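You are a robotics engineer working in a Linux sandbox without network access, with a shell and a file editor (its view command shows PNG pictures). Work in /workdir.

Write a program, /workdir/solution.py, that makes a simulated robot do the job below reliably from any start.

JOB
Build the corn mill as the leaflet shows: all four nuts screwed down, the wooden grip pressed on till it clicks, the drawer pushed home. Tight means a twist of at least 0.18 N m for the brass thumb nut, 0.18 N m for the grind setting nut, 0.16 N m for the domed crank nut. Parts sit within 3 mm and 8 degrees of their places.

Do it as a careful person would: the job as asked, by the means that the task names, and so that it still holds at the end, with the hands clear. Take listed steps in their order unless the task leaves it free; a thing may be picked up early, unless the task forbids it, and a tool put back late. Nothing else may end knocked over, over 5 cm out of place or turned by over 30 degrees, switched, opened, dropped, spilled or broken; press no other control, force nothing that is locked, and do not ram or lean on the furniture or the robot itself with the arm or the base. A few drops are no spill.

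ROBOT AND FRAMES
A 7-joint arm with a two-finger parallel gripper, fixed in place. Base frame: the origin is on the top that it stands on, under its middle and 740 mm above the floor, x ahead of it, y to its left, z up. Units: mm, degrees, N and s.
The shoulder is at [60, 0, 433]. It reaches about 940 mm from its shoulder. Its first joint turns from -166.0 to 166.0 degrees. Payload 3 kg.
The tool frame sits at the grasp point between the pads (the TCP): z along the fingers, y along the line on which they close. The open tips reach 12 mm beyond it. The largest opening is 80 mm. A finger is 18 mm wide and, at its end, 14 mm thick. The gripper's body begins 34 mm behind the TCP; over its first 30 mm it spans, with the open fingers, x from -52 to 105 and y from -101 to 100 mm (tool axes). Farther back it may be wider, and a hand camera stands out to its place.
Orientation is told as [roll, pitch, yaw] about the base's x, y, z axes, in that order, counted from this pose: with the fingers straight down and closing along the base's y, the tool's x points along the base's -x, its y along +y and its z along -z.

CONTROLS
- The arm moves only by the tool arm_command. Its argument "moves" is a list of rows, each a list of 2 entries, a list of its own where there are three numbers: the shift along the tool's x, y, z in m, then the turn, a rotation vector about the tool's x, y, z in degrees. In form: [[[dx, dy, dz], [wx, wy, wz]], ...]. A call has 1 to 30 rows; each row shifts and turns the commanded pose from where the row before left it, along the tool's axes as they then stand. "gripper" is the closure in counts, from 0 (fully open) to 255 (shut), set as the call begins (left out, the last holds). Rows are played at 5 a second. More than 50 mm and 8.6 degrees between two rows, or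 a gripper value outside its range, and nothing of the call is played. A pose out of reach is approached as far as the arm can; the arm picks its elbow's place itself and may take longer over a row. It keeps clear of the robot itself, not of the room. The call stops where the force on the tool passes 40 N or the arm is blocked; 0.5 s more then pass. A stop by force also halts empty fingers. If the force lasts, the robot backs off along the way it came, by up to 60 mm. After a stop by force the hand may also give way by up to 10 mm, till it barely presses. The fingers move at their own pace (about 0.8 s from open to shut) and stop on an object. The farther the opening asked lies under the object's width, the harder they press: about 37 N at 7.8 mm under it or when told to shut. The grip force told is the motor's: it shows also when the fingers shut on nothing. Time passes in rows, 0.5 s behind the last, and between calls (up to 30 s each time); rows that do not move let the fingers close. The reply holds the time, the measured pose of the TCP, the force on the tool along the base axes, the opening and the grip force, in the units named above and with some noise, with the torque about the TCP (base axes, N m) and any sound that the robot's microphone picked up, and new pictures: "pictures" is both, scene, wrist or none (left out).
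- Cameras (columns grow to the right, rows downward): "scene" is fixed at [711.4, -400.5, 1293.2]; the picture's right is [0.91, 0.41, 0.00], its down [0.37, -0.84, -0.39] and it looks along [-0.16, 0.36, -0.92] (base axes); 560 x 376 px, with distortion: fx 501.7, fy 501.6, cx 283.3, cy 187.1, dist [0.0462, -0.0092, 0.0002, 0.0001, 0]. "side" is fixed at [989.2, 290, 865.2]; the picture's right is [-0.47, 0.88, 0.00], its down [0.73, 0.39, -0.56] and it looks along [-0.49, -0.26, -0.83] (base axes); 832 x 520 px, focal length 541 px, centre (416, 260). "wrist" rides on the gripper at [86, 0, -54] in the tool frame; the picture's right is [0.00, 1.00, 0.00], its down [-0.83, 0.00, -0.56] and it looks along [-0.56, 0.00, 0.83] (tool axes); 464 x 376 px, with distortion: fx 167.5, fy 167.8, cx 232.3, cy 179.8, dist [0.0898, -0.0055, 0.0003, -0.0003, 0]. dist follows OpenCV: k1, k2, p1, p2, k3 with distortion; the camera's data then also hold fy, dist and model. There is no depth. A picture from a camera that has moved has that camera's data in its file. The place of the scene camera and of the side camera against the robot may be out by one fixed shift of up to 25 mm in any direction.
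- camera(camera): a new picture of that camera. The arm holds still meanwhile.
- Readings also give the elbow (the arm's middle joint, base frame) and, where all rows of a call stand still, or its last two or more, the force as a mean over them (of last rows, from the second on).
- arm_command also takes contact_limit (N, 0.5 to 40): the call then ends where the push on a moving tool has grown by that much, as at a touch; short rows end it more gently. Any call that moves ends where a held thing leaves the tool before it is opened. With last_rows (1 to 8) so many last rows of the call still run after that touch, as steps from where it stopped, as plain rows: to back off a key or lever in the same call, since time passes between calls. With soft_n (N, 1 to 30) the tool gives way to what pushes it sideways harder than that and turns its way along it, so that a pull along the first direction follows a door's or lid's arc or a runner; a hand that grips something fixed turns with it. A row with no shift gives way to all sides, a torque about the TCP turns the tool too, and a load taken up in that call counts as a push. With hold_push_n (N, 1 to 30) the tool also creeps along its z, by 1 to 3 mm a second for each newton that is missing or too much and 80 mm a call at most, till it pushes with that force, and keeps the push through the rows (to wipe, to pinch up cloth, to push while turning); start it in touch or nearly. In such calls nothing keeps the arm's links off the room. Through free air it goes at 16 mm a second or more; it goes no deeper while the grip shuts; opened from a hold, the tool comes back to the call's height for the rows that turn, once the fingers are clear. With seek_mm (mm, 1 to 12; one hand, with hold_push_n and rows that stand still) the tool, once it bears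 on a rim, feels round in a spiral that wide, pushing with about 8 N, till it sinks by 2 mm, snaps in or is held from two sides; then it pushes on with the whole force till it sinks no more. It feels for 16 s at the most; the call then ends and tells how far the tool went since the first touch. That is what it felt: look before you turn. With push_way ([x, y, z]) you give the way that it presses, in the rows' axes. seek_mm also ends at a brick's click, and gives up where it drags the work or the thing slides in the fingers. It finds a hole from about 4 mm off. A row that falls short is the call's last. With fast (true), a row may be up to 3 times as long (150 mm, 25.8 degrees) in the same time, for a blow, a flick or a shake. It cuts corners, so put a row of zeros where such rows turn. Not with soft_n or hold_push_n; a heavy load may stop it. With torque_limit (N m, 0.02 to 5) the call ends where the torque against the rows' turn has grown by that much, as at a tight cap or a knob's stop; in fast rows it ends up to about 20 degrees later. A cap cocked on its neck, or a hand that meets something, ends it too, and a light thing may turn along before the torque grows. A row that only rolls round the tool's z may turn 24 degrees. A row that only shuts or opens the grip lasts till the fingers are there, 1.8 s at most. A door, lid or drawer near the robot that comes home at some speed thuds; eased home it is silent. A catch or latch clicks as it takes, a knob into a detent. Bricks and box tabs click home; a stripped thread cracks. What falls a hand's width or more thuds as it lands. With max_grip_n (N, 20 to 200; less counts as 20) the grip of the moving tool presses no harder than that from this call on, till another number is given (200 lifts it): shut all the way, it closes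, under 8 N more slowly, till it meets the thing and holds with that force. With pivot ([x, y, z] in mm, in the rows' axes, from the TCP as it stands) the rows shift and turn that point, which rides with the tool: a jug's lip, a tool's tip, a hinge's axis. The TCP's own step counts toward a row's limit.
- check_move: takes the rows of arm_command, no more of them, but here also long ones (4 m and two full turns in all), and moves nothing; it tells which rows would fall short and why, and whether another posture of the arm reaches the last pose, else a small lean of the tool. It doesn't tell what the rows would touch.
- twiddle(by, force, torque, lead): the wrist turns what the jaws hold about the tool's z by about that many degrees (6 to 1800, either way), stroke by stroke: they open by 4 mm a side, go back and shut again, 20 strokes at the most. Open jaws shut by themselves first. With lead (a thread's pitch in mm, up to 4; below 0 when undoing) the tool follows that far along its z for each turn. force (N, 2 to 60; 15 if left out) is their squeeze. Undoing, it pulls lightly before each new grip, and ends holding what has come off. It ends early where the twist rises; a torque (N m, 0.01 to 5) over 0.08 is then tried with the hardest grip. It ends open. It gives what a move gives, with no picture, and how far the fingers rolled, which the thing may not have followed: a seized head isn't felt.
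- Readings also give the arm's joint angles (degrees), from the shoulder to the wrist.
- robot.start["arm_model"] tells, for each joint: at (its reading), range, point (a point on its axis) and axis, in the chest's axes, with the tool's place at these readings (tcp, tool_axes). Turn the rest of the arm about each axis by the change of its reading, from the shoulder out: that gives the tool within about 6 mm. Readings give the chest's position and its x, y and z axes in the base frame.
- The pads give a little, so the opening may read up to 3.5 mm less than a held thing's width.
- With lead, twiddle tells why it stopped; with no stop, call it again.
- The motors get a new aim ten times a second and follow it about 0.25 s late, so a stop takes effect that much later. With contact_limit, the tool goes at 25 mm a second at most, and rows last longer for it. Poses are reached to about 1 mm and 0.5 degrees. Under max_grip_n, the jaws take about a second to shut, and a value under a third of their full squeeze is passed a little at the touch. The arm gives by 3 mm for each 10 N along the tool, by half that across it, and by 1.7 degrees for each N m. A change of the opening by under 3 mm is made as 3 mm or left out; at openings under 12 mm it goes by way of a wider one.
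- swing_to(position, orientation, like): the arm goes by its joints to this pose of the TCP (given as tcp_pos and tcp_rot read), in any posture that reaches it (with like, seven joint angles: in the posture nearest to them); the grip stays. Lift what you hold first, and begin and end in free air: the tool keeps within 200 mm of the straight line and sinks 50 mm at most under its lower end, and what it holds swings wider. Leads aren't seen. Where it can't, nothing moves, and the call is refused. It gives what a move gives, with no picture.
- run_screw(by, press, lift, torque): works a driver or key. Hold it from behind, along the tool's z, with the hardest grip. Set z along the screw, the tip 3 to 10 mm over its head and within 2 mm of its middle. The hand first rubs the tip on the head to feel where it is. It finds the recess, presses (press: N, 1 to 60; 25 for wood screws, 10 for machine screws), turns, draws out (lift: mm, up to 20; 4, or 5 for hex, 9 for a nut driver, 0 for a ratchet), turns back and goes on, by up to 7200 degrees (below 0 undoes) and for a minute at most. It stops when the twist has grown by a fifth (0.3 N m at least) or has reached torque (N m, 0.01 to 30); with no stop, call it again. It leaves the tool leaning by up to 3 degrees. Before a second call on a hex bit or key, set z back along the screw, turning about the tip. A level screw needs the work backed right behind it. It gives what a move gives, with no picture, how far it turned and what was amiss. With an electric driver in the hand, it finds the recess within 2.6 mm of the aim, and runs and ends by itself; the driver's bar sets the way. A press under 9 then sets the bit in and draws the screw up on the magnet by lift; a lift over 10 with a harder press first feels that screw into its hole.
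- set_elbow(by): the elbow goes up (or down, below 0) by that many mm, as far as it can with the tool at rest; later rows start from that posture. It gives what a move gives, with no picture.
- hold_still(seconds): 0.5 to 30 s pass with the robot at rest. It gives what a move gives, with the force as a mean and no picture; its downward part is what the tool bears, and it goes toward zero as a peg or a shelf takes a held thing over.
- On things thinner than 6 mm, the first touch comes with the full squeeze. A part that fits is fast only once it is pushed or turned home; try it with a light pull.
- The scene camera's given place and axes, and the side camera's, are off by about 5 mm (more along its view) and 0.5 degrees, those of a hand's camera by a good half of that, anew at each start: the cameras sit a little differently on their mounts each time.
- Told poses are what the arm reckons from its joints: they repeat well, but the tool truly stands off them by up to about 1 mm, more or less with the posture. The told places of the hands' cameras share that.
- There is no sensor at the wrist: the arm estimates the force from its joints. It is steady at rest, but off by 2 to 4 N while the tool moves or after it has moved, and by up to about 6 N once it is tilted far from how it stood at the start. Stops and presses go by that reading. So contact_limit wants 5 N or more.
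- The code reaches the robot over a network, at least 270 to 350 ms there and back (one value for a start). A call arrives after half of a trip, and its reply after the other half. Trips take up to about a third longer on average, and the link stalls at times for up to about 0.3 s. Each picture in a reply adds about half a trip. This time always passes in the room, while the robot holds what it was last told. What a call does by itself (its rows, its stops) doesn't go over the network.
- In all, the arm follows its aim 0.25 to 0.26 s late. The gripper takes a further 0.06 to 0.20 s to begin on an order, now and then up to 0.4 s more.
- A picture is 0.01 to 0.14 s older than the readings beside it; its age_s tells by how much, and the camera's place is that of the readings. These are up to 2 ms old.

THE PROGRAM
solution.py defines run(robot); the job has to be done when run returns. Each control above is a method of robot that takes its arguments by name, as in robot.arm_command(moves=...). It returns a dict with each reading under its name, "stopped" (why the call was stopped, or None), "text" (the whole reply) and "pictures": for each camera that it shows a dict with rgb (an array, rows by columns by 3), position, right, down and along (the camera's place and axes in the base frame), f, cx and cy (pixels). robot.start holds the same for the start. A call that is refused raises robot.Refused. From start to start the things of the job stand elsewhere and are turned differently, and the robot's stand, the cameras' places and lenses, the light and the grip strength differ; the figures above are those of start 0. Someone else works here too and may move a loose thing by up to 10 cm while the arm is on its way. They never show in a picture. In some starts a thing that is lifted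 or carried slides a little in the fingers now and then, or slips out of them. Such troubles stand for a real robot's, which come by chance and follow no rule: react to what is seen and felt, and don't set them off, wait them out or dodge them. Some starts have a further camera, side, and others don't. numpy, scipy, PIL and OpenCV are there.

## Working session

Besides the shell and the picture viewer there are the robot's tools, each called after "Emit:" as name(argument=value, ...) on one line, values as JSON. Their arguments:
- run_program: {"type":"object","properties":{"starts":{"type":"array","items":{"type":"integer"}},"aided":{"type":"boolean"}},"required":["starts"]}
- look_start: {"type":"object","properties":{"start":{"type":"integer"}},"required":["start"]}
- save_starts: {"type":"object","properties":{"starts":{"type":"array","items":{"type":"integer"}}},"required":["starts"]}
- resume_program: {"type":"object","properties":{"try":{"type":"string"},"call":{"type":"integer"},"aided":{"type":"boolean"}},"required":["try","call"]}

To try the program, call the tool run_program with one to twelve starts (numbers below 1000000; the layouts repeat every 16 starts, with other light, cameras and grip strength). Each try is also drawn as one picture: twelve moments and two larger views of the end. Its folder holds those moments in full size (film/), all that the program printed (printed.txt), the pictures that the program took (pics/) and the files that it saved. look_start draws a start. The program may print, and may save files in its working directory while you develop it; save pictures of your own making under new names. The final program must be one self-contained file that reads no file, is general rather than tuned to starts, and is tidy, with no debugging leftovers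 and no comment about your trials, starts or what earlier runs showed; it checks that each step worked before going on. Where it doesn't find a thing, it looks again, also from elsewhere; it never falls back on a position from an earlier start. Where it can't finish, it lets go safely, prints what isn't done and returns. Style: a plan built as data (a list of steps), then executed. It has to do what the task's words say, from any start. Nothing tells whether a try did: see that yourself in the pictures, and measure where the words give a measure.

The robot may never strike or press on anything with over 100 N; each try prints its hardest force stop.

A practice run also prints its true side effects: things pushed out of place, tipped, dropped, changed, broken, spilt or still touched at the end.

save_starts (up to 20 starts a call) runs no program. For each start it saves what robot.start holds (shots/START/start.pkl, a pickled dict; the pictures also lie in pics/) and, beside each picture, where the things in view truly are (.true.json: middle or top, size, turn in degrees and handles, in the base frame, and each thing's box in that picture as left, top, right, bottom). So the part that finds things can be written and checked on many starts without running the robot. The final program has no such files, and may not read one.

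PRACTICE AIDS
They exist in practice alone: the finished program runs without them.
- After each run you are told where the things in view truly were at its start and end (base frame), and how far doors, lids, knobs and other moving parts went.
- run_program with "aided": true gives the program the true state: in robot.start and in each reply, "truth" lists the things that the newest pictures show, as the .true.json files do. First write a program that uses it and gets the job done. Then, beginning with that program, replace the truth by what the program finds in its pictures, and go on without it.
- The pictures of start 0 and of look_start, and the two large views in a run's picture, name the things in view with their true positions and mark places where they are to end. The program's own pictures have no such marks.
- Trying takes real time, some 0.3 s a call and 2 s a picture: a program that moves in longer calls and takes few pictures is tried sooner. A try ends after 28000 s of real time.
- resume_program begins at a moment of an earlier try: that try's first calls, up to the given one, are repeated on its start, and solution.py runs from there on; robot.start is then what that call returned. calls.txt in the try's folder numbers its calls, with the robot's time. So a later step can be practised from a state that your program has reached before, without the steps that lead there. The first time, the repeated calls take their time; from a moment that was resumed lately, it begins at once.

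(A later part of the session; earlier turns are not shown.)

Emit:
run_program(starts=[424,425,426,427,428,429,430,431,432,433,434,435], aided=true)

```text
start 424: the program ran to its end; ended at 1373 s after 574 calls; force stops 0; side effects: none; picture: runs/028_start424/film.png
truly, at the start (base frame, mm): corn mill body middle [579.0, -91.0, 96.0], turned -179.0 degrees; meal drawer middle [885.0, 31.0, 31.0], turned -176.0 degrees; burr spring middle [397.0, -7.0, 16.0], turned -176.0 degrees; ring burr middle [759.0, 46.0, 20.0], turned -176.0 degrees; cone burr middle [404.0, -122.0, 35.0], turned -176.0 degrees; mill hopper middle [839.0, -104.0, 35.0], turned -176.0 degrees; mill crank middle [319.0, 53.0, 32.0], turned -176.0 degrees; brass thumb nut middle [327.0, -12.0, 16.0], turned -176.0 degrees; brass thumb nut middle [257.0, -16.0, 16.0], turned -176.0 degrees; grind setting nut middle [333.0, -116.0, 16.0], turned -176.0 degrees; domed crank nut middle [764.0, -24.0, 19.0], turned -176.0 degrees; wooden crank grip middle [264.0, -121.0, 27.0], turned -176.0 degrees; corn mill leaflet middle [562.0, -343.0, 133.0], turned -178.0 degrees; green hose middle [120.0, -324.0, 12.0]; green hose plug middle [129.0, -185.0, 16.0], turned -72.0 degrees; green hose plug middle [91.0, -188.0, 16.0], turned -96.0 degrees
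truly, at the end (base frame, mm): corn mill body middle [579.0, -91.0, 96.0], turned -179.0 degrees; meal drawer middle [579.0, -75.0, 35.0], turned -179.0 degrees; burr spring middle [580.0, -96.0, 88.0], turned -169.0 degrees; ring burr middle [579.0, -96.0, 92.0], turned -179.0 degrees; cone burr middle [579.0, -96.0, 123.0], turned -177.0 degrees; mill hopper middle [579.0, -96.0, 125.0], turned -179.0 degrees; mill crank middle [581.0, -147.0, 182.0], turned -89.0 degrees; brass thumb nut middle [496.0, -98.0, 117.0], turned 170.0 degrees; brass thumb nut middle [662.0, -94.0, 117.0], turned -159.0 degrees; grind setting nut middle [579.0, -96.0, 157.0], turned 165.0 degrees; domed crank nut middle [579.0, -96.0, 189.0], turned 117.0 degrees; wooden crank grip middle [582.0, -200.0, 197.0], turned -144.0 degrees; corn mill leaflet middle [562.0, -343.0, 133.0], turned -178.0 degrees

start 425: the program ran to its end; ended at 3937 s after 1376 calls; force stops 0; side effects: none; picture: runs/028_start425/film.png
truly, at the start (base frame, mm): corn mill body middle [582.0, -116.0, 96.0], turned -171.0 degrees; meal drawer middle [910.0, -29.0, 31.0], turned 176.0 degrees; burr spring middle [411.0, -22.0, 16.0], turned 179.0 degrees; ring burr middle [787.0, 3.0, 20.0], turned 176.0 degrees; cone burr middle [410.0, -137.0, 35.0], turned 179.0 degrees; mill hopper middle [846.0, -157.0, 35.0], turned 176.0 degrees; mill crank middle [339.0, 44.0, 32.0], turned 179.0 degrees; brass thumb nut middle [341.0, -21.0, 16.0], turned 179.0 degrees; brass thumb nut middle [271.0, -20.0, 16.0], turned 179.0 degrees; grind setting nut middle [340.0, -126.0, 16.0], turned 179.0 degrees; domed crank nut middle [782.0, -67.0, 19.0], turned 176.0 degrees; wooden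 crank grip middle [270.0, -125.0, 27.0], turned 179.0 degrees; mill crank board middle [341.0, -56.0, 9.0], turned 179.0 degrees; corn mill leaflet middle [556.0, -363.0, 133.0], turned 174.0 degrees
truly, at the end (base frame, mm): corn mill body middle [582.0, -116.0, 96.0], turned -171.0 degrees; meal drawer middle [581.0, -99.0, 35.0], turned -171.0 degrees; burr spring middle [583.0, -120.0, 88.0], turned -142.0 degrees; ring burr middle [583.0, -120.0, 92.0], turned -171.0 degrees; cone burr middle [583.0, -120.0, 123.0], turned -177.0 degrees; mill hopper middle [584.0, -120.0, 125.0], turned -172.0 degrees; mill crank middle [244.0, -68.0, 10.0], turned -3.0 degrees; brass thumb nut middle [501.0, -133.0, 117.0], turned 174.0 degrees; brass thumb nut middle [665.0, -108.0, 117.0], turned -161.0 degrees; grind setting nut middle [583.0, -120.0, 157.0], turned 163.0 degrees; domed crank nut middle [782.0, -67.0, 19.0], turned 176.0 degrees; wooden crank grip middle [274.0, -128.0, 27.0], turned -180.0 degrees; mill crank board middle [343.0, -58.0, 9.0], turned -180.0 degrees; corn mill leaflet middle [661.0, -361.0, 133.0], turned 174.0 degrees
Not done: put the crank on the square; set the dom

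start 426: the program ran to its end; ended at 1443 s after 589 calls; force stops 0; side effects: none; picture: runs/028_start426/film.png
truly, at the start (base frame, mm): corn mill body middle [266.0, -453.0, 96.0], turned 119.0 degrees; meal drawer middle [580.0, -606.0, 31.0], turned 132.0 degrees; burr spring middle [201.0, -259.0, 16.0], turned 135.0 degrees; ring burr middle [514.0, -497.0, 20.0], turned 132.0 degrees; cone burr middle [120.0, -341.0, 35.0], turned 135.0 degrees; mill hopper middle [446.0, -653.0, 35.0], turned 132.0 degrees; mill crank middle [195.0, -161.0, 32.0], turned 135.0 degrees; brass thumb nut middle [151.0, -210.0, 16.0], turned 135.0 degrees; brass thumb nut middle [102.0, -160.0, 16.0], turned 135.0 degrees; grind setting nut middle [77.0, -284.0, 16.0], turned 135.0 degrees; domed crank nut middle [462.0, -544.0, 19.0], turned 132.0 degrees; wooden crank grip middle [28.0, -235.0, 27.0], turned 135.0 degrees
truly, at the end (base frame, mm): corn mill body middle [266.0, -453.0, 96.0], turned 119.0 degrees; meal drawer middle [280.0, -445.0, 35.0], turned 119.0 degrees; burr spring middle [261.0, -456.0, 88.0], turned 126.0 degrees; ring burr middle [261.0, -455.0, 92.0], turned 119.0 degrees; cone burr middle [261.0, -455.0, 123.0], turned 136.0 degrees; mill hopper middle [262.0, -456.0, 125.0], turned 119.0 degrees; mill crank middle [217.0, -480.0, 182.0], turned -151.0 degrees; brass thumb nut middle [221.0, -383.0, 117.0], turned 120.0 degrees; brass thumb nut middle [302.0, -527.0, 117.0], turned -148.0 degrees; grind setting nut middle [261.0, -455.0, 157.0], turned 110.0 degrees; domed crank nut middle [261.0, -455.0, 189.0], turned 67.0 degrees; wooden crank grip middle [170.0, -506.0, 197.0], turned 153.0 degrees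; corn mill leaflet middle [130.0, -685.0, 133.0], turned 137.0 degrees; mill crank board middle [127.0, -235.0, 9.0], turned 135.0 degrees

start 427: the program ran to its end; ended at 1921 s after 770 calls; force stops 0; side effects: none; picture: runs/028_start427/film.png
truly, at the start (base frame, mm): corn mill body middle [596.0, -126.0, 96.0], turned 177.0 degrees; meal drawer middle [902.0, -5.0, 31.0], turned -180.0 degrees; burr spring middle [402.0, -34.0, 16.0], turned -180.0 degrees; ring burr middle [777.0, 17.0, 20.0], turned -180.0 degrees; cone burr middle [402.0, -149.0, 35.0], turned -180.0 degrees; mill hopper middle [847.0, -137.0, 35.0], turned -180.0 degrees; mill crank middle [328.0, 31.0, 32.0], turned -180.0 degrees; brass thumb nut middle [332.0, -34.0, 16.0], turned -180.0 degrees; brass thumb nut middle [262.0, -35.0, 16.0], turned -180.0 degrees; grind setting nut middle [332.0, -139.0, 16.0], turned -180.0 degrees; domed crank nut middle [777.0, -53.0, 19.0], turned -180.0 degrees; wooden crank grip middle [262.0, -140.0, 27.0], turned -180.0 degrees; corn mill leaflet middle [633.0, -379.0, 133.0], turned -172.0 degrees; mill crank board middle [332.0, -69.0, 9.0], turned -180.0 degrees; green hose plug middle [124.0, -196.0, 16.0], turned -76.0 degrees; green hose middle [107.0, -334.0, 12.0]
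truly, at the end (base frame, mm): corn mill body middle [596.0, -126.0, 96.0], turned 177.0 degrees; meal drawer middle [596.0, -110.0, 35.0], turned 177.0 degrees; burr spring middle [596.0, -131.0, 88.0], turned -161.0 degrees; ring burr middle [595.0, -131.0, 92.0], turned 117.0 degrees; cone burr middle [595.0, -131.0, 123.0], turned 176.0 degrees; mill hopper middle [596.0, -131.0, 125.0], turned 176.0 degrees; mill crank middle [592.0, -182.0, 182.0], turned -94.0 degrees; brass thumb nut middle [512.0, -126.0, 117.0], turned 162.0 degrees; brass thumb nut middle [678.0, -136.0, 117.0], turned -166.0 degrees; grind setting nut middle [595.0, -131.0, 157.0], turned 156.0 degrees; domed crank nut middle [595.0, -131.0, 189.0], turned 111.0 degrees; wooden crank grip middle [333.0, -156.0, 21.0], turned -144.0 degrees; corn mill leaflet middle [633.0, -379.0, 133.0], turned -172.0 degrees; mill crank board middle [332.0, -69.0, 9.0], turned -180.0 degrees
Not done: set the grip on the crank's pin; press t

start 428: the program ran to its end; ended at 3295 s after 1198 calls; force stops 0; side effects: none; picture: runs/028_start428/film.png
truly, at the start (base frame, mm): corn mill body middle [262.0, -520.0, 96.0], turned 147.0 degrees; meal drawer middle [553.0, -688.0, 31.0], turned 131.0 degrees; burr spring middle [205.0, -327.0, 16.0], turned 132.0 degrees; ring burr middle [488.0, -578.0, 20.0], turned 131.0 degrees; cone burr middle [119.0, -403.0, 35.0], turned 132.0 degrees; mill hopper middle [417.0, -733.0, 35.0], turned 131.0 degrees; mill crank middle [205.0, -229.0, 32.0], turned 132.0 degrees; brass thumb nut middle [158.0, -274.0, 16.0], turned 132.0 degrees; brass thumb nut middle [112.0, -222.0, 16.0], turned 132.0 degrees; grind setting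 nut middle [80.0, -344.0, 16.0], turned 132.0 degrees; domed crank nut middle [435.0, -624.0, 19.0], turned 131.0 degrees; wooden crank grip middle [33.0, -292.0, 27.0], turned 132.0 degrees; mill crank board middle [132.0, -298.0, 9.0], turned 132.0 degrees; corn mill leaflet middle [112.0, -713.0, 133.0], turned 127.0 degrees; green hose plug middle [-100.0, -226.0, 16.0], turned -124.0 degrees
truly, at the end (base frame, mm): corn mill body middle [264.0, -520.0, 96.0], turned 147.0 degrees; meal drawer middle [274.0, -506.0, 35.0], turned 147.0 degrees; burr spring middle [263.0, -525.0, 88.0], turned 116.0 degrees; ring burr middle [261.0, -524.0, 92.0], turned 147.0 degrees; cone burr middle [261.0, -524.0, 123.0], turned 129.0 degrees; mill hopper middle [263.0, -524.0, 125.0], turned 148.0 degrees; mill crank middle [205.0, -229.0, 32.0], turned 132.0 degrees; brass thumb nut middle [192.0, -479.0, 117.0], turned 111.0 degrees; brass thumb nut middle [332.0, -568.0, 117.0], turned 171.0 degrees; grind setting nut middle [165.0, -455.0, 14.0], turned -49.0 degrees; domed crank nut middle [435.0, -624.0, 19.0], turned 131.0 degrees; wooden crank grip middle [33.0, -292.0, 27.0], turned 132.0 degrees; corn mill leaflet middle [112.0, -713.0, 133.0], turned 127.0 degrees; mill hopper board middle [470.0, -687.0, 7.0], turned 131.0 degrees
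Not done: set the grind nut on the spindle; screw

start 429: the program ran to its end; ended at 1490 s after 607 calls; force stops 0; side effects: none; picture: runs/028_start429/film.png
truly, at the start (base frame, mm): corn mill body middle [576.0, -117.0, 96.0], turned -164.0 degrees; meal drawer middle [878.0, 22.0, 31.0], turned -176.0 degrees; burr spring middle [389.0, -35.0, 16.0], turned -176.0 degrees; ring burr middle [752.0, 35.0, 20.0], turned -176.0 degrees; cone burr middle [397.0, -150.0, 35.0], turned -176.0 degrees; mill hopper middle [833.0, -114.0, 35.0], turned -176.0 degrees; mill crank middle [310.0, 24.0, 32.0], turned -176.0 degrees; brass thumb nut middle [319.0, -41.0, 16.0], turned -176.0 degrees; brass thumb nut middle [249.0, -46.0, 16.0], turned -176.0 degrees; grind setting nut middle [327.0, -145.0, 16.0], turned -176.0 degrees; domed crank nut middle [757.0, -34.0, 19.0], turned -176.0 degrees; wooden crank grip middle [257.0, -151.0, 27.0], turned -176.0 degrees; mill crank board middle [321.0, -76.0, 9.0], turned -176.0 degrees; corn mill leaflet middle [656.0, -335.0, 133.0], turned -177.0 degrees; mill hopper board middle [828.0, -44.0, 7.0], turned -176.0 degrees
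truly, at the end (base frame, mm): corn mill body middle [576.0, -117.0, 96.0], turned -164.0 degrees; meal drawer middle [572.0, -101.0, 35.0], turned -164.0 degrees; burr spring middle [578.0, -121.0, 88.0], turned -157.0 degrees; ring burr middle [577.0, -122.0, 92.0], turned -164.0 degrees; cone burr middle [578.0, -121.0, 123.0], turned -161.0 degrees; mill hopper middle [578.0, -120.0, 125.0], turned -164.0 degrees; mill crank middle [591.0, -171.0, 182.0], turned -75.0 degrees; brass thumb nut middle [497.0, -144.0, 117.0], turned 116.0 degrees; brass thumb nut middle [657.0, -99.0, 117.0], turned 65.0 degrees; grind setting nut middle [577.0, -121.0, 157.0], turned -167.0 degrees; domed crank nut middle [577.0, -121.0, 189.0], turned 131.0 degrees; wooden crank grip middle [605.0, -222.0, 197.0], turned -157.0 degrees; corn mill leaflet middle [656.0, -335.0, 133.0], turned -177.0 degrees; mill hopper board middle [828.0, -44.0, 7.0], turned -176.0 degrees

start 430: the program ran to its end; ended at 1409 s after 571 calls; force stops 0; side effects: none; picture: runs/028_start430/film.png
truly, at the start (base frame, mm): corn mill body middle [555.0, -104.0, 96.0], turned 180.0 degrees; meal drawer middle [883.0, 20.0, 31.0], turned -180.0 degrees; burr spring middle [374.0, -27.0, 16.0], turned -175.0 degrees; ring burr middle [758.0, 43.0, 20.0], turned -180.0 degrees; cone burr middle [384.0, -142.0, 35.0], turned -175.0 degrees; mill hopper middle [828.0, -112.0, 35.0], turned -180.0 degrees; mill crank middle [296.0, 32.0, 32.0], turned -175.0 degrees; brass thumb nut middle [305.0, -33.0, 16.0], turned -175.0 degrees; brass thumb nut middle [235.0, -38.0, 16.0], turned -175.0 degrees; grind setting nut middle [313.0, -137.0, 16.0], turned -175.0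 degrees; domed crank nut middle [758.0, -27.0, 19.0], turned -180.0 degrees; wooden crank grip middle [243.0, -143.0, 27.0], turned -175.0 degrees; corn mill leaflet middle [559.0, -334.0, 133.0], turned -176.0 degrees; mill crank board middle [307.0, -67.0, 9.0], turned -175.0 degrees
truly, at the end (base frame, mm): corn mill body middle [555.0, -104.0, 96.0], turned 180.0 degrees; meal drawer middle [555.0, -87.0, 35.0], turned 180.0 degrees; burr spring middle [554.0, -110.0, 88.0], turned -173.0 degrees; ring burr middle [555.0, -109.0, 92.0], turned 120.0 degrees; cone burr middle [554.0, -109.0, 123.0], turned 172.0 degrees; mill hopper middle [556.0, -108.0, 125.0], turned 180.0 degrees; mill crank middle [555.0, -160.0, 182.0], turned -90.0 degrees; brass thumb nut middle [472.0, -108.0, 117.0], turned 172.0 degrees; brass thumb nut middle [638.0, -109.0, 117.0], turned 47.0 degrees; grind setting nut middle [555.0, -109.0, 157.0], turned -166.0 degrees; domed crank nut middle [555.0, -109.0, 189.0], turned 10.0 degrees; wooden crank grip middle [555.0, -213.0, 197.0], turned -147.0 degrees; corn mill leaflet middle [559.0, -334.0, 133.0], turned -176.0 degrees

start 431: the program ran to its end; ended at 1062 s after 432 calls; force stops 0; side effects: none; picture: runs/028_start431/film.png
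truly, at the start (base frame, mm): corn mill body middle [574.0, -208.0, 96.0], turned -175.0 degrees; meal drawer middle [896.0, -93.0, 31.0], turned 177.0 degrees; burr spring middle [395.0, -69.0, 16.0], turned 176.0 degrees; ring burr middle [772.0, -63.0, 20.0], turned 177.0 degrees; cone burr middle [387.0, -184.0, 35.0], turned 176.0 degrees; mill hopper middle [834.0, -221.0, 35.0], turned 177.0 degrees; mill crank middle [326.0, 0.0, 32.0], turned 176.0 degrees; brass thumb nut middle [325.0, -65.0, 16.0], turned 176.0 degrees; brass thumb nut middle [255.0, -60.0, 16.0], turned 176.0 degrees; grind setting nut middle [318.0, -170.0, 16.0], turned 176.0 degrees; domed crank nut middle [768.0, -133.0, 19.0], turned 177.0 degrees; wooden crank grip middle [248.0, -165.0, 27.0], turned 176.0 degrees; mill crank board middle [323.0, -100.0, 9.0], turned 176.0 degrees
truly, at the end (base frame, mm): corn mill body middle [573.0, -208.0, 96.0], turned -175.0 degrees; meal drawer middle [573.0, -191.0, 35.0], turned -175.0 degrees; burr spring middle [574.0, -212.0, 88.0], turned -175.0 degrees; ring burr middle [574.0, -213.0, 92.0], turned 125.0 degrees; cone burr middle [574.0, -212.0, 123.0], turned -179.0 degrees; mill hopper middle [574.0, -213.0, 125.0], turned -175.0 degrees; mill crank middle [326.0, 0.0, 32.0], turned 176.0 degrees; brass thumb nut middle [491.0, -220.0, 117.0], turned 164.0 degrees; brass thumb nut middle [641.0, -179.0, 88.0], turned 16.0 degrees; grind setting nut middle [318.0, -170.0, 16.0], turned 176.0 degrees; domed crank nut middle [768.0, -133.0, 19.0], turned 177.0 degrees; wooden crank grip middle [248.0, -165.0, 27.0], turned 176.0 degrees; corn mill leaflet middle [547.0, -421.0, 133.0], turned 179.0 degrees; mill crank board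 middle [323.0, -100.0, 9.0], turned 176.0 degrees; mill hopper board middle [837.0, -151.0, 7.0], turned 177.0 degrees
Not done: set the second thumb nut on its stud; sc

start 432: the program ran to its end; ended at 2284 s after 905 calls; force stops 0; side effects: none; picture: runs/028_start432/film.png
truly, at the start (base frame, mm): corn mill body middle [528.0, -86.0, 96.0], turned -165.0 degrees; meal drawer middle [835.0, 38.0, 31.0], turned -177.0 degrees; burr spring middle [332.0, -8.0, 16.0], turned -176.0 degrees; ring burr middle [709.0, 55.0, 20.0], turned -177.0 degrees; cone burr middle [341.0, -122.0, 35.0], turned -176.0 degrees; mill hopper middle [787.0, -96.0, 35.0], turned -177.0 degrees; mill crank middle [254.0, 51.0, 32.0], turned -176.0 degrees; brass thumb nut middle [262.0, -13.0, 16.0], turned -176.0 degrees; brass thumb nut middle [193.0, -19.0, 16.0], turned -176.0 degrees; grind setting nut middle [271.0, -118.0, 16.0], turned -176.0 degrees; domed crank nut middle [713.0, -15.0, 19.0], turned -177.0 degrees; wooden crank grip middle [201.0, -123.0, 27.0], turned -176.0 degrees; corn mill leaflet middle [580.0, -315.0, 133.0], turned 180.0 degrees; mill crank board middle [265.0, -48.0, 9.0], turned -176.0 degrees
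truly, at the end (base frame, mm): corn mill body middle [528.0, -86.0, 96.0], turned -165.0 degrees; meal drawer middle [525.0, -70.0, 35.0], turned -165.0 degrees; burr spring middle [529.0, -91.0, 88.0], turned -159.0 degrees; ring burr middle [529.0, -90.0, 92.0], turned 135.0 degrees; cone burr middle [528.0, -90.0, 123.0], turned -161.0 degrees; mill hopper middle [530.0, -90.0, 125.0], turned -166.0 degrees; mill crank middle [433.0, 56.0, 12.0], turned -44.0 degrees; brass thumb nut middle [449.0, -111.0, 117.0], turned -179.0 degrees; brass thumb nut middle [610.0, -69.0, 117.0], turned 137.0 degrees; grind setting nut middle [529.0, -90.0, 157.0], turned -154.0 degrees; domed crank nut middle [713.0, -15.0, 19.0], turned -177.0 degrees; wooden crank grip middle [201.0, -123.0, 27.0], turned -176.0 degrees; corn mill leaflet middle [580.0, -315.0, 133.0], turned 180.0 degrees; mill hopper board middle [784.0, -26.0, 7.0], turned -177.0 degrees
Not done: put the crank on the square; set the dom

start 433: the program ran to its end; ended at 1503 s after 605 calls; force stops 0; side effects: none; picture: runs/028_start433/film.png
truly, at the start (base frame, mm): corn mill body middle [603.0, -89.0, 96.0], turned -169.0 degrees; meal drawer middle [919.0, 18.0, 31.0], turned -180.0 degrees; burr spring middle [415.0, 3.0, 16.0], turned -179.0 degrees; ring burr middle [794.0, 40.0, 20.0], turned -180.0 degrees; cone burr middle [418.0, -111.0, 35.0], turned -179.0 degrees; mill hopper middle [864.0, -114.0, 35.0], turned -180.0 degrees; mill crank middle [340.0, 67.0, 32.0], turned -179.0 degrees; brass thumb nut middle [345.0, 2.0, 16.0], turned -179.0 degrees; brass thumb nut middle [275.0, 0.0, 16.0], turned -179.0 degrees; grind setting nut middle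 [348.0, -103.0, 16.0], turned -179.0 degrees; domed crank nut middle [794.0, -30.0, 19.0], turned -180.0 degrees; wooden crank grip middle [278.0, -105.0, 27.0], turned -179.0 degrees; mill crank board middle [346.0, -33.0, 9.0], turned -179.0 degrees; corn mill leaflet middle [567.0, -315.0, 133.0], turned -178.0 degrees; green hose plug middle [142.0, -165.0, 16.0], turned -75.0 degrees
truly, at the end (base frame, mm): corn mill body middle [603.0, -88.0, 96.0], turned -169.0 degrees; meal drawer middle [601.0, -72.0, 35.0], turned -169.0 degrees; burr spring middle [603.0, -94.0, 88.0], turned -138.0 degrees; ring burr middle [604.0, -93.0, 92.0], turned -169.0 degrees; cone burr middle [603.0, -93.0, 123.0], turned -168.0 degrees; mill hopper middle [605.0, -92.0, 125.0], turned -169.0 degrees; mill crank middle [614.0, -143.0, 182.0], turned -79.0 degrees; brass thumb nut middle [522.0, -109.0, 117.0], turned -179.0 degrees; brass thumb nut middle [685.0, -77.0, 117.0], turned 168.0 degrees; grind setting nut middle [604.0, -93.0, 157.0], turned 166.0 degrees; domed crank nut middle [604.0, -93.0, 189.0], turned 132.0 degrees; wooden crank grip middle [624.0, -196.0, 197.0], turned -137.0 degrees; corn mill leaflet middle [567.0, -315.0, 133.0], turned -178.0 degrees; mill hopper board middle [864.0, -44.0, 7.0], turned -180.0 degrees

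start 434: the program ran to its end; ended at 4186 s after 1463 calls; force stops 0; side effects: vac board l was pushed out of place; picture: runs/028_start434/film.png
truly, at the start (base frame, mm): corn mill body middle [223.0, -488.0, 96.0], turned 138.0 degrees; meal drawer middle [539.0, -621.0, 31.0], turned 141.0 degrees; burr spring middle [191.0, -274.0, 16.0], turned 133.0 degrees; ring burr middle [456.0, -525.0, 20.0], turned 141.0 degrees; cone burr middle [107.0, -352.0, 35.0], turned 133.0 degrees; mill hopper middle [413.0, -689.0, 35.0], turned 141.0 degrees; mill crank middle [188.0, -175.0, 32.0], turned 133.0 degrees; brass thumb nut middle [143.0, -222.0, 16.0], turned 133.0 degrees; brass thumb nut middle [95.0, -171.0, 16.0], turned 133.0 degrees; grind setting nut middle [66.0, -294.0, 16.0], turned 133.0 degrees; domed crank nut middle [412.0, -579.0, 19.0], turned 141.0 degrees; wooden crank grip middle [19.0, -243.0, 27.0], turned 133.0 degrees; corn mill leaflet middle [88.0, -655.0, 133.0], turned 133.0 degrees; green hose middle [-222.0, -257.0, 12.0]; green hose plug middle [-108.0, -176.0, 16.0], turned -123.0 degrees; green hose plug middle [-134.0, -148.0, 16.0], turned -147.0 degrees
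truly, at the end (base frame, mm): corn mill body middle [224.0, -488.0, 96.0], turned 138.0 degrees; meal drawer middle [235.0, -476.0, 35.0], turned 139.0 degrees; burr spring middle [221.0, -493.0, 88.0], turned 114.0 degrees; ring burr middle [220.0, -492.0, 92.0], turned 138.0 degrees; cone burr middle [220.0, -491.0, 123.0], turned 122.0 degrees; mill hopper middle [222.0, -492.0, 125.0], turned 138.0 degrees; mill crank middle [185.0, -531.0, 175.0], turned -132.0 degrees; brass thumb nut middle [158.0, -437.0, 117.0], turned 108.0 degrees; brass thumb nut middle [283.0, -547.0, 117.0], turned -132.0 degrees; grind setting nut middle [220.0, -492.0, 157.0], turned 103.0 degrees; domed crank nut middle [332.0, -543.0, 11.0], turned -19.0 degrees; wooden crank grip middle [19.0, -243.0, 27.0], turned 133.0 degrees; mill crank board middle [117.0, -246.0, 9.0], turned 133.0 degrees; mill hopper board middle [462.0, -634.0, 7.0], turned 141.0 degrees; corn mill leaflet middle [304.0, -824.0, 133.0], turned 142.0 degrees
Not done: set the domed nut on the spindle; screw

start 435: the program ran to its end; ended at 943 s after 373 calls; force stops 0; side effects: none; picture: runs/028_start435/film.png
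truly, at the start (base frame, mm): corn mill body middle [211.0, -475.0, 96.0], turned 132.0 degrees; meal drawer middle [547.0, -658.0, 31.0], turned 119.0 degrees; burr spring middle [196.0, -267.0, 16.0], turned 134.0 degrees; ring burr middle [507.0, -537.0, 20.0], turned 119.0 degrees; cone burr middle [113.0, -347.0, 35.0], turned 134.0 degrees; mill hopper middle [405.0, -674.0, 35.0], turned 119.0 degrees; mill crank middle [193.0, -169.0, 32.0], turned 134.0 degrees; brass thumb nut middle [148.0, -217.0, 16.0], turned 134.0 degrees; brass thumb nut middle [100.0, -166.0, 16.0], turned 134.0 degrees; grind setting nut middle [72.0, -289.0, 16.0], turned 134.0 degrees; domed crank nut middle [446.0, -571.0, 19.0], turned 119.0 degrees; wooden crank grip middle [23.0, -238.0, 27.0], turned 134.0 degrees; corn mill leaflet middle [103.0, -660.0, 133.0], turned 135.0 degrees; mill crank board middle [122.0, -241.0, 9.0], turned 134.0 degrees; green hose plug middle [-112.0, -177.0, 16.0], turned -123.0 degrees
truly, at the end (base frame, mm): corn mill body middle [211.0, -475.0, 96.0], turned 132.0 degrees; meal drawer middle [224.0, -465.0, 35.0], turned 132.0 degrees; burr spring middle [207.0, -480.0, 88.0], turned 139.0 degrees; ring burr middle [207.0, -478.0, 92.0], turned 132.0 degrees; cone burr middle [168.0, -433.0, 111.0], turned 149.0 degrees; mill hopper middle [405.0, -674.0, 35.0], turned 119.0 degrees; mill crank middle [193.0, -169.0, 32.0], turned 134.0 degrees; brass thumb nut middle [148.0, -217.0, 16.0], turned 134.0 degrees; brass thumb nut middle [100.0, -166.0, 16.0], turned 134.0 degrees; grind setting nut middle [72.0, -289.0, 16.0], turned 134.0 degrees; domed crank nut middle [446.0, -571.0, 19.0], turned 119.0 degrees; wooden crank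 grip middle [23.0, -238.0, 27.0], turned 134.0 degrees; corn mill leaflet middle [103.0, -660.0, 133.0], turned 135.0 degrees; mill crank board middle [122.0, -241.0, 9.0], turned 134.0 degrees; mill hopper board middle [467.0, -640.0, 7.0], turned 119.0 degrees
Not done: put the cone burr on the spindle; put th
```

```bash
cd /workdir && wc -l src/*.py && ls runs | tail -15
```

```text
   383 src/a_core.py
    25 src/b_hand.py
   173 src/c_shapes.py
    83 src/d_fit.py
   144 src/d_gfind.py
    93 src/d_hswarm.py
   210 src/e_arm.py
   277 src/f_bench.py
   152 src/g_hold.py
   256 src/h_job.py
   273 src/i_steps.py
  2069 total
027_start421
027_start422
027_start423
028_start424
028_start425
028_start426
028_start427
028_start428
028_start429
028_start430
028_start431
028_start432
028_start433
028_start434
028_start435
```

```bash
cd /workdir && cat src/h_job.py
```

```text
# ---------------------------------------------------------------- handling parts

def easiest_first(options):
    return sorted(options, key=lambda option: option[0])


def spread_out(options, count=16):
    """The first options whose holds differ from each other by 10 degrees or more."""
    kept = []
    for option in options:
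        if all(np.linalg.norm(untwist(inverse(other[1].tool) @ option[1].tool)[3:]) > 10 for other in kept):
            kept.append(option)
        if len(kept) == count:
            break
    return kept


class Job:
    """The robot at its work: takes parts, brings them to the mill and lets them go.

    A target is the pose at which a part is to be let go, in the mill's frame."""

    def __init__(self, robot):
        self.arm = Arm(robot)
        self.bench = Bench(self.arm)
        self.part = self.hold = self.held = self.source = None

    def on_mill(self, place):
        return self.bench.mill.place @ place

    def from_mill(self, place):
        return inverse(self.bench.mill.place) @ place

    def tool_for(self, target):
        return self.on_mill(target) @ inverse(self.held)

    def held_place(self):
        return self.from_mill(self.arm.tool @ self.held)

    def is_holding(self):
        return self.part is not None and self.arm.opening > 0.5 * self.hold.width

    def fitted_at(self, step):
        parts = [part for part in self.bench.parts if part.kind is step.kind and part.fitted]
        return min(parts, key=lambda part: gap(part.place, self.on_mill(step.seat)))

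    def ways_to_seat(self, part, step, fall):
        """(cost, hold, target) options with room for the hand, both where the part lies and at its seat."""
        round_part, round_seat = (self.bench.cloud(place, part) for place in (part.place, self.on_mill(step.seat)))
        options, falls = [], {}
        for hold in HOLDS[part.kind]:
            grasp, ways = hold.grasp(part.place), []
            for turn in np.arange(0, 360, part.kind.period or 30) if can_enter(grasp, hold.opening, round_part) else ():
                seat = step.seat @ pose(yaw=turn)
                tool = self.on_mill(seat) @ hold.tool
                key = (tool.round(1) + 0.0).tobytes()
                if key not in falls:
                    falls[key] = way_out(tool, hold.opening, round_seat, UP)
                if falls[key] <= fall:
                    cost = strain(grasp) + strain(tool) + step.fall_cost * falls[key]
                    ways.append((cost, hold, raised(seat, falls[key])))
            options += easiest_first(ways)[:2]
        return options

    def ways_to_bare_spot(self, part, holds):
        """(cost, hold, target) options that bring a part to a bare spot by one of the holds."""
        kind, points, options = part.kind, self.bench.cloud(part.place, part, reach=FAR), []
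        fitting = ((cost, hold, slant) for cost, hold, slant in easiest_first(holds)
                   if can_enter(hold.grasp(part.place), hold.opening, points, hold.margin))
        for cost, hold, slant in spread_out(fitting):
            tools = sorted((spot @ pose(yaw=yaw) @ slant for spot in self.bench.spots for yaw in range(0, 360, 45)),
                           key=strain)
            free = (tool for tool in tools if kind.shape.way_out(tool @ inverse(hold.tool), points, UP, 8) == 0
                    and can_enter(tool, hold.opening, points))
            options += [(cost + strain(tool), hold, self.from_mill(tool @ inverse(hold.tool)))
                        for tool in islice(free, 3)]
        return options

    def misses_like(self, grasp):
        return sum(gap(grasp, miss) < 15 and abs(grasp[:3, 1] @ miss[:3, 1]) > 0.8 for miss in self.bench.misses)

    def choose(self, part, options):
        """The hold and the target of the easiest option within the arm's reach, if need be with no room to spare."""
        arm, points, barred = self.arm, self.bench.cloud(part.place, part, reach=FAR), set()
        options = [(cost + 80 * misses, hold, target) for cost, hold, target in options
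                   if (misses := self.misses_like(hold.grasp(part.place))) < 2]
        for spare, (cost, hold, target) in product((14, 0), easiest_first(options)):
            grasp, end = hold.grasp(part.place), self.on_mill(target) @ hold.tool
            near, inwards = backed(grasp, STAND_OFF), pose(*-spare * unit(grasp[:2, 3]))
            lift = [grasp, raised(grasp, 18), raised(backed(grasp, STAND_OFF / 2), 9), near]
            way_in = route(arm.aim, near), [backed(grasp, -4), lift[1], *(inwards @ lift), near]
            if (hold, spare) in barred or not arm.reaches(*way_in):
                barred.add((hold, spare))
                continue
            if arm.reaches(*way_in, carry_path(near, end, hold.opening, part.kind, inverse(hold.tool), points), [end]):
                note("hold", len(options), len(barred), round(cost), to_polar(grasp).round(), hold.cant, "to", to_polar(end).round(), show(target))
                return hold, target
        return None

    def take(self, part, hold):
        arm, bench = self.arm, self.bench
        part.views = part.views[:3 * part.stray]
        for go, way in ((arm.travel, STAND_OFF), (arm.go, 32)):
            go(backed(hold.grasp(part.place), way), gripper=closure(hold.opening))
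            if not bench.sight(part):
                bench.misses += [hold.grasp(part.place)] * part.stray
                raise part.lose("is no longer where it was")
        if part.stray and not part.kind.period:
            _, place = bench.make_out(part)
            if abs(lean(place) - lean(part.place)) > 30:
                part.place, part.views = place, part.views[::-1]
                raise Trouble(f"the {part.kind.name} lies otherwise than it seemed to")
        grasp = hold.grasp(part.place)
        arm.line(grasp, 4, rest=1, contact_limit=8)
        short_by = np.linalg.norm(arm.tool[:3, 3] - grasp[:3, 3])
        is_round_it = short_by < (10 if part.stray else 4)
        if is_round_it:
            arm.jaws(0)
        if not is_round_it or abs(arm.opening - hold.width) > hold.give or arm.opening < 1:
            arm.jaws(hold.opening)
            bench.misses += [grasp] * (2 if short_by > 5 and part.kind in CORES else 1)
            raise part.lose("did not come between the jaws")
        self.part, self.hold, arm.snapped = part, replace(hold, width=arm.opening), False
        self.held = inverse(arm.tool @ pose(roll=-hold.cant)) @ part.place
        self.held[1, 3] = inverse(hold.tool)[1, 3]
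        self.source = arm.tool @ self.held
        note("held", arm.opening, change(inverse(hold.tool), self.held))
        is_free_above = way_out(grasp, hold.opening, bench.cloud(grasp, part), UP) < 5
        if is_free_above:
            arm.line(raised(arm.aim, 18), 6, rest=1)
        if not is_free_above or part.kind.foot(part.place) < CARRY_HEIGHT:
            arm.line(backed(grasp, STAND_OFF), 15, rest=1)

    def fetch(self, step):
        """Takes a part for the step, after standing it up where it lies badly; returns its target."""
        for fall in [step.fall] + 5 * [step.fall + step.fall_at_need]:
            part = self.bench.loose(step.kind)
            self.arm.unwind()
            is_on_pin = gap(part.place, self.on_mill(step.seat)) < 12
            is_ready = lean(part.place) < (50 if part.kind.period >= 180 or is_on_pin else 8)
            choice = is_ready and self.choose(part, self.ways_to_seat(part, step, fall))
            if choice:
                self.take(part, choice[0])
                return choice[1]
            choice = part.kind in CORES and (self.choose(part, self.ways_to_bare_spot(part, tip_holds(part)))
                                             or self.choose(part, self.ways_to_bare_spot(part, rough_holds(part))))
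            if choice:
                self.take(part, choice[0])
                self.set_down(choice[1])
            elif fall == step.fall + step.fall_at_need:
                break
        self.bench.misses.append(part.middle)
        raise part.lose("lies where the hand cannot get at it")

    def carry(self, target):
        """Brings the held part to just over the target."""
        arm, part = self.arm, self.part
        points = self.bench.cloud(part.place, part, reach=FAR)
        path = carry_path(arm.aim, self.tool_for(target), self.hold.opening, part.kind, self.held, points)
        if self.bench.doubts_mill and arm.aim[2, 3] > 120:
            path = route(arm.aim, path[-1])
        probe(self, path)
        if self.is_holding() and not arm.follow(path + path[-1:]) and not arm.reply["stopped"]:
            arm.unwind(anyway=True)
            arm.travel(path[-1])
        arm.aim = arm.tool
        if gap(arm.tool, path[-1]) > 10:
            raise Trouble(f"the {part.kind.name} {'did not get there' if self.is_holding() else 'slipped out'}")

    def sight_held(self):
        """Measures the mill, and how the part sits in the fingers, which it may have slid down in."""
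        part, kind = self.part, self.part.kind
        part.place = self.arm.tool @ self.held
        view = self.bench.look()
        slack = kind.slack(2, 2, 3, 2) if kind.period >= 180 else kind.slack(0.3, 2, 0, 0.3)
        support, place = hunt_along([view], kind.shape, part.place, -UP, slack)
        note("in hand", round(support, 2), change(part.place, place), versus(part), versus(Part(part.kind, place)))
        if support > 0.35:
            part.place, self.held = place, inverse(self.arm.tool) @ place
        self.bench.sight_mill(view, turn=0)

    def align(self, target, hides_mill=False):
        """Brings the held part right over the target, at the height that the hand has."""
        self.sight_held()
        if self.bench.doubts_mill and not hides_mill:
            raise Trouble("the mill is no longer where it was")
        tool = self.tool_for(target)
        self.arm.move(line_path(self.arm.aim, raised(tool, self.arm.aim[2, 3] - tool[2, 3]), 4, 2))

    def lower(self, height):
        """Lowers the held part till it bears or has that height; tells whether it has."""
        if self.is_holding():
            self.arm.line(raised(self.arm.aim, min(height - self.held_place()[2, 3], 0)), 2, contact_limit=6)
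        note("lower", show(self.held_place()), versus(Part(self.part.kind, self.arm.tool @ self.held)))
        return self.held_place()[2, 3] < height + 3 or not self.is_holding()

    def let_go(self):
        arm, part, self.part = self.arm, self.part, None
        part.place, part.views = arm.tool @ self.held, []
        arm.jaws(self.hold.opening)
        arm.go(backed(arm.aim, STAND_OFF), tolerance=40)
        return part

    def set_down(self, target):
        """Sets the held part down, to be looked at and taken anew."""
        self.carry(target)
        tool = self.tool_for(target)
        self.arm.go(raised(tool, 20))
        self.arm.line(tool, 2, contact_limit=6)
        part = self.let_go()
        part.lost = part.stray = True

    def recover(self):
        """Frees the hand after trouble, and brings it up clear of everything."""
        arm = self.arm
        arm.follow([arm.aim] * 3)
        if self.is_holding():
            self.set_down(self.from_mill(self.source))
        elif self.part is not None:
            part, self.part = self.part, None
            part.place, part.lost, part.stray = part.kind.upright(arm.tool @ self.held, BOARD), True, True
        elif arm.tool[2, 3] < CLEAR_HEIGHT:
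            arm.line(backed(arm.aim, STAND_OFF), 5, contact_limit=15)
        arm.come_up()
        arm.unwind()
        if self.bench.mill:
            self.bench.look_over(np.eye(4))

    def withdraw(self):
        """Leaves the hand empty and well above the work; a part still in it is first lowered till it bears."""
        if self.is_holding():
            self.lower(0)
            self.let_go()
        self.arm.come_up()
        self.arm.go(raised(self.arm.aim, 60), tolerance=FAR)

    def sits(self, part, seat, axis=UP, least=0.33):
        """Looks at a part on the mill, in doubt from more sides; tells whether it is all the way on its seat."""
        bench = self.bench
        part.place = self.on_mill(seat)
        views = [bench.look_over(seat)]
        part.place = self.on_mill(seat)
        slack = np.r_[0.5 + 1.5 * np.abs(axis @ seat[:3, :3]), 1, 1, 1 if part.kind.period else 0]
        for needed in (0.45, least):
            support, place = hunt_along(views, part.kind.shape, part.place, bench.mill.place[:3, :3] @ axis, slack,
                                        bench.others(part))
            off = untwist(inverse(part.place) @ place)
            is_there = support > needed and agreement(views, part.kind.shape, place, bench.others(part)) > 0.08
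            note("seat", part.kind.name, round(support, 2), off.round(1), versus(part), round(agreement(views, part.kind.shape, place, bench.others(part)), 2))
            if is_there and np.linalg.norm(off[:3]) < 3 and np.linalg.norm(off[3:]) < 7:
                return True
            if len(views) == 1:
                views += bench.close_views(part)
        return False
```

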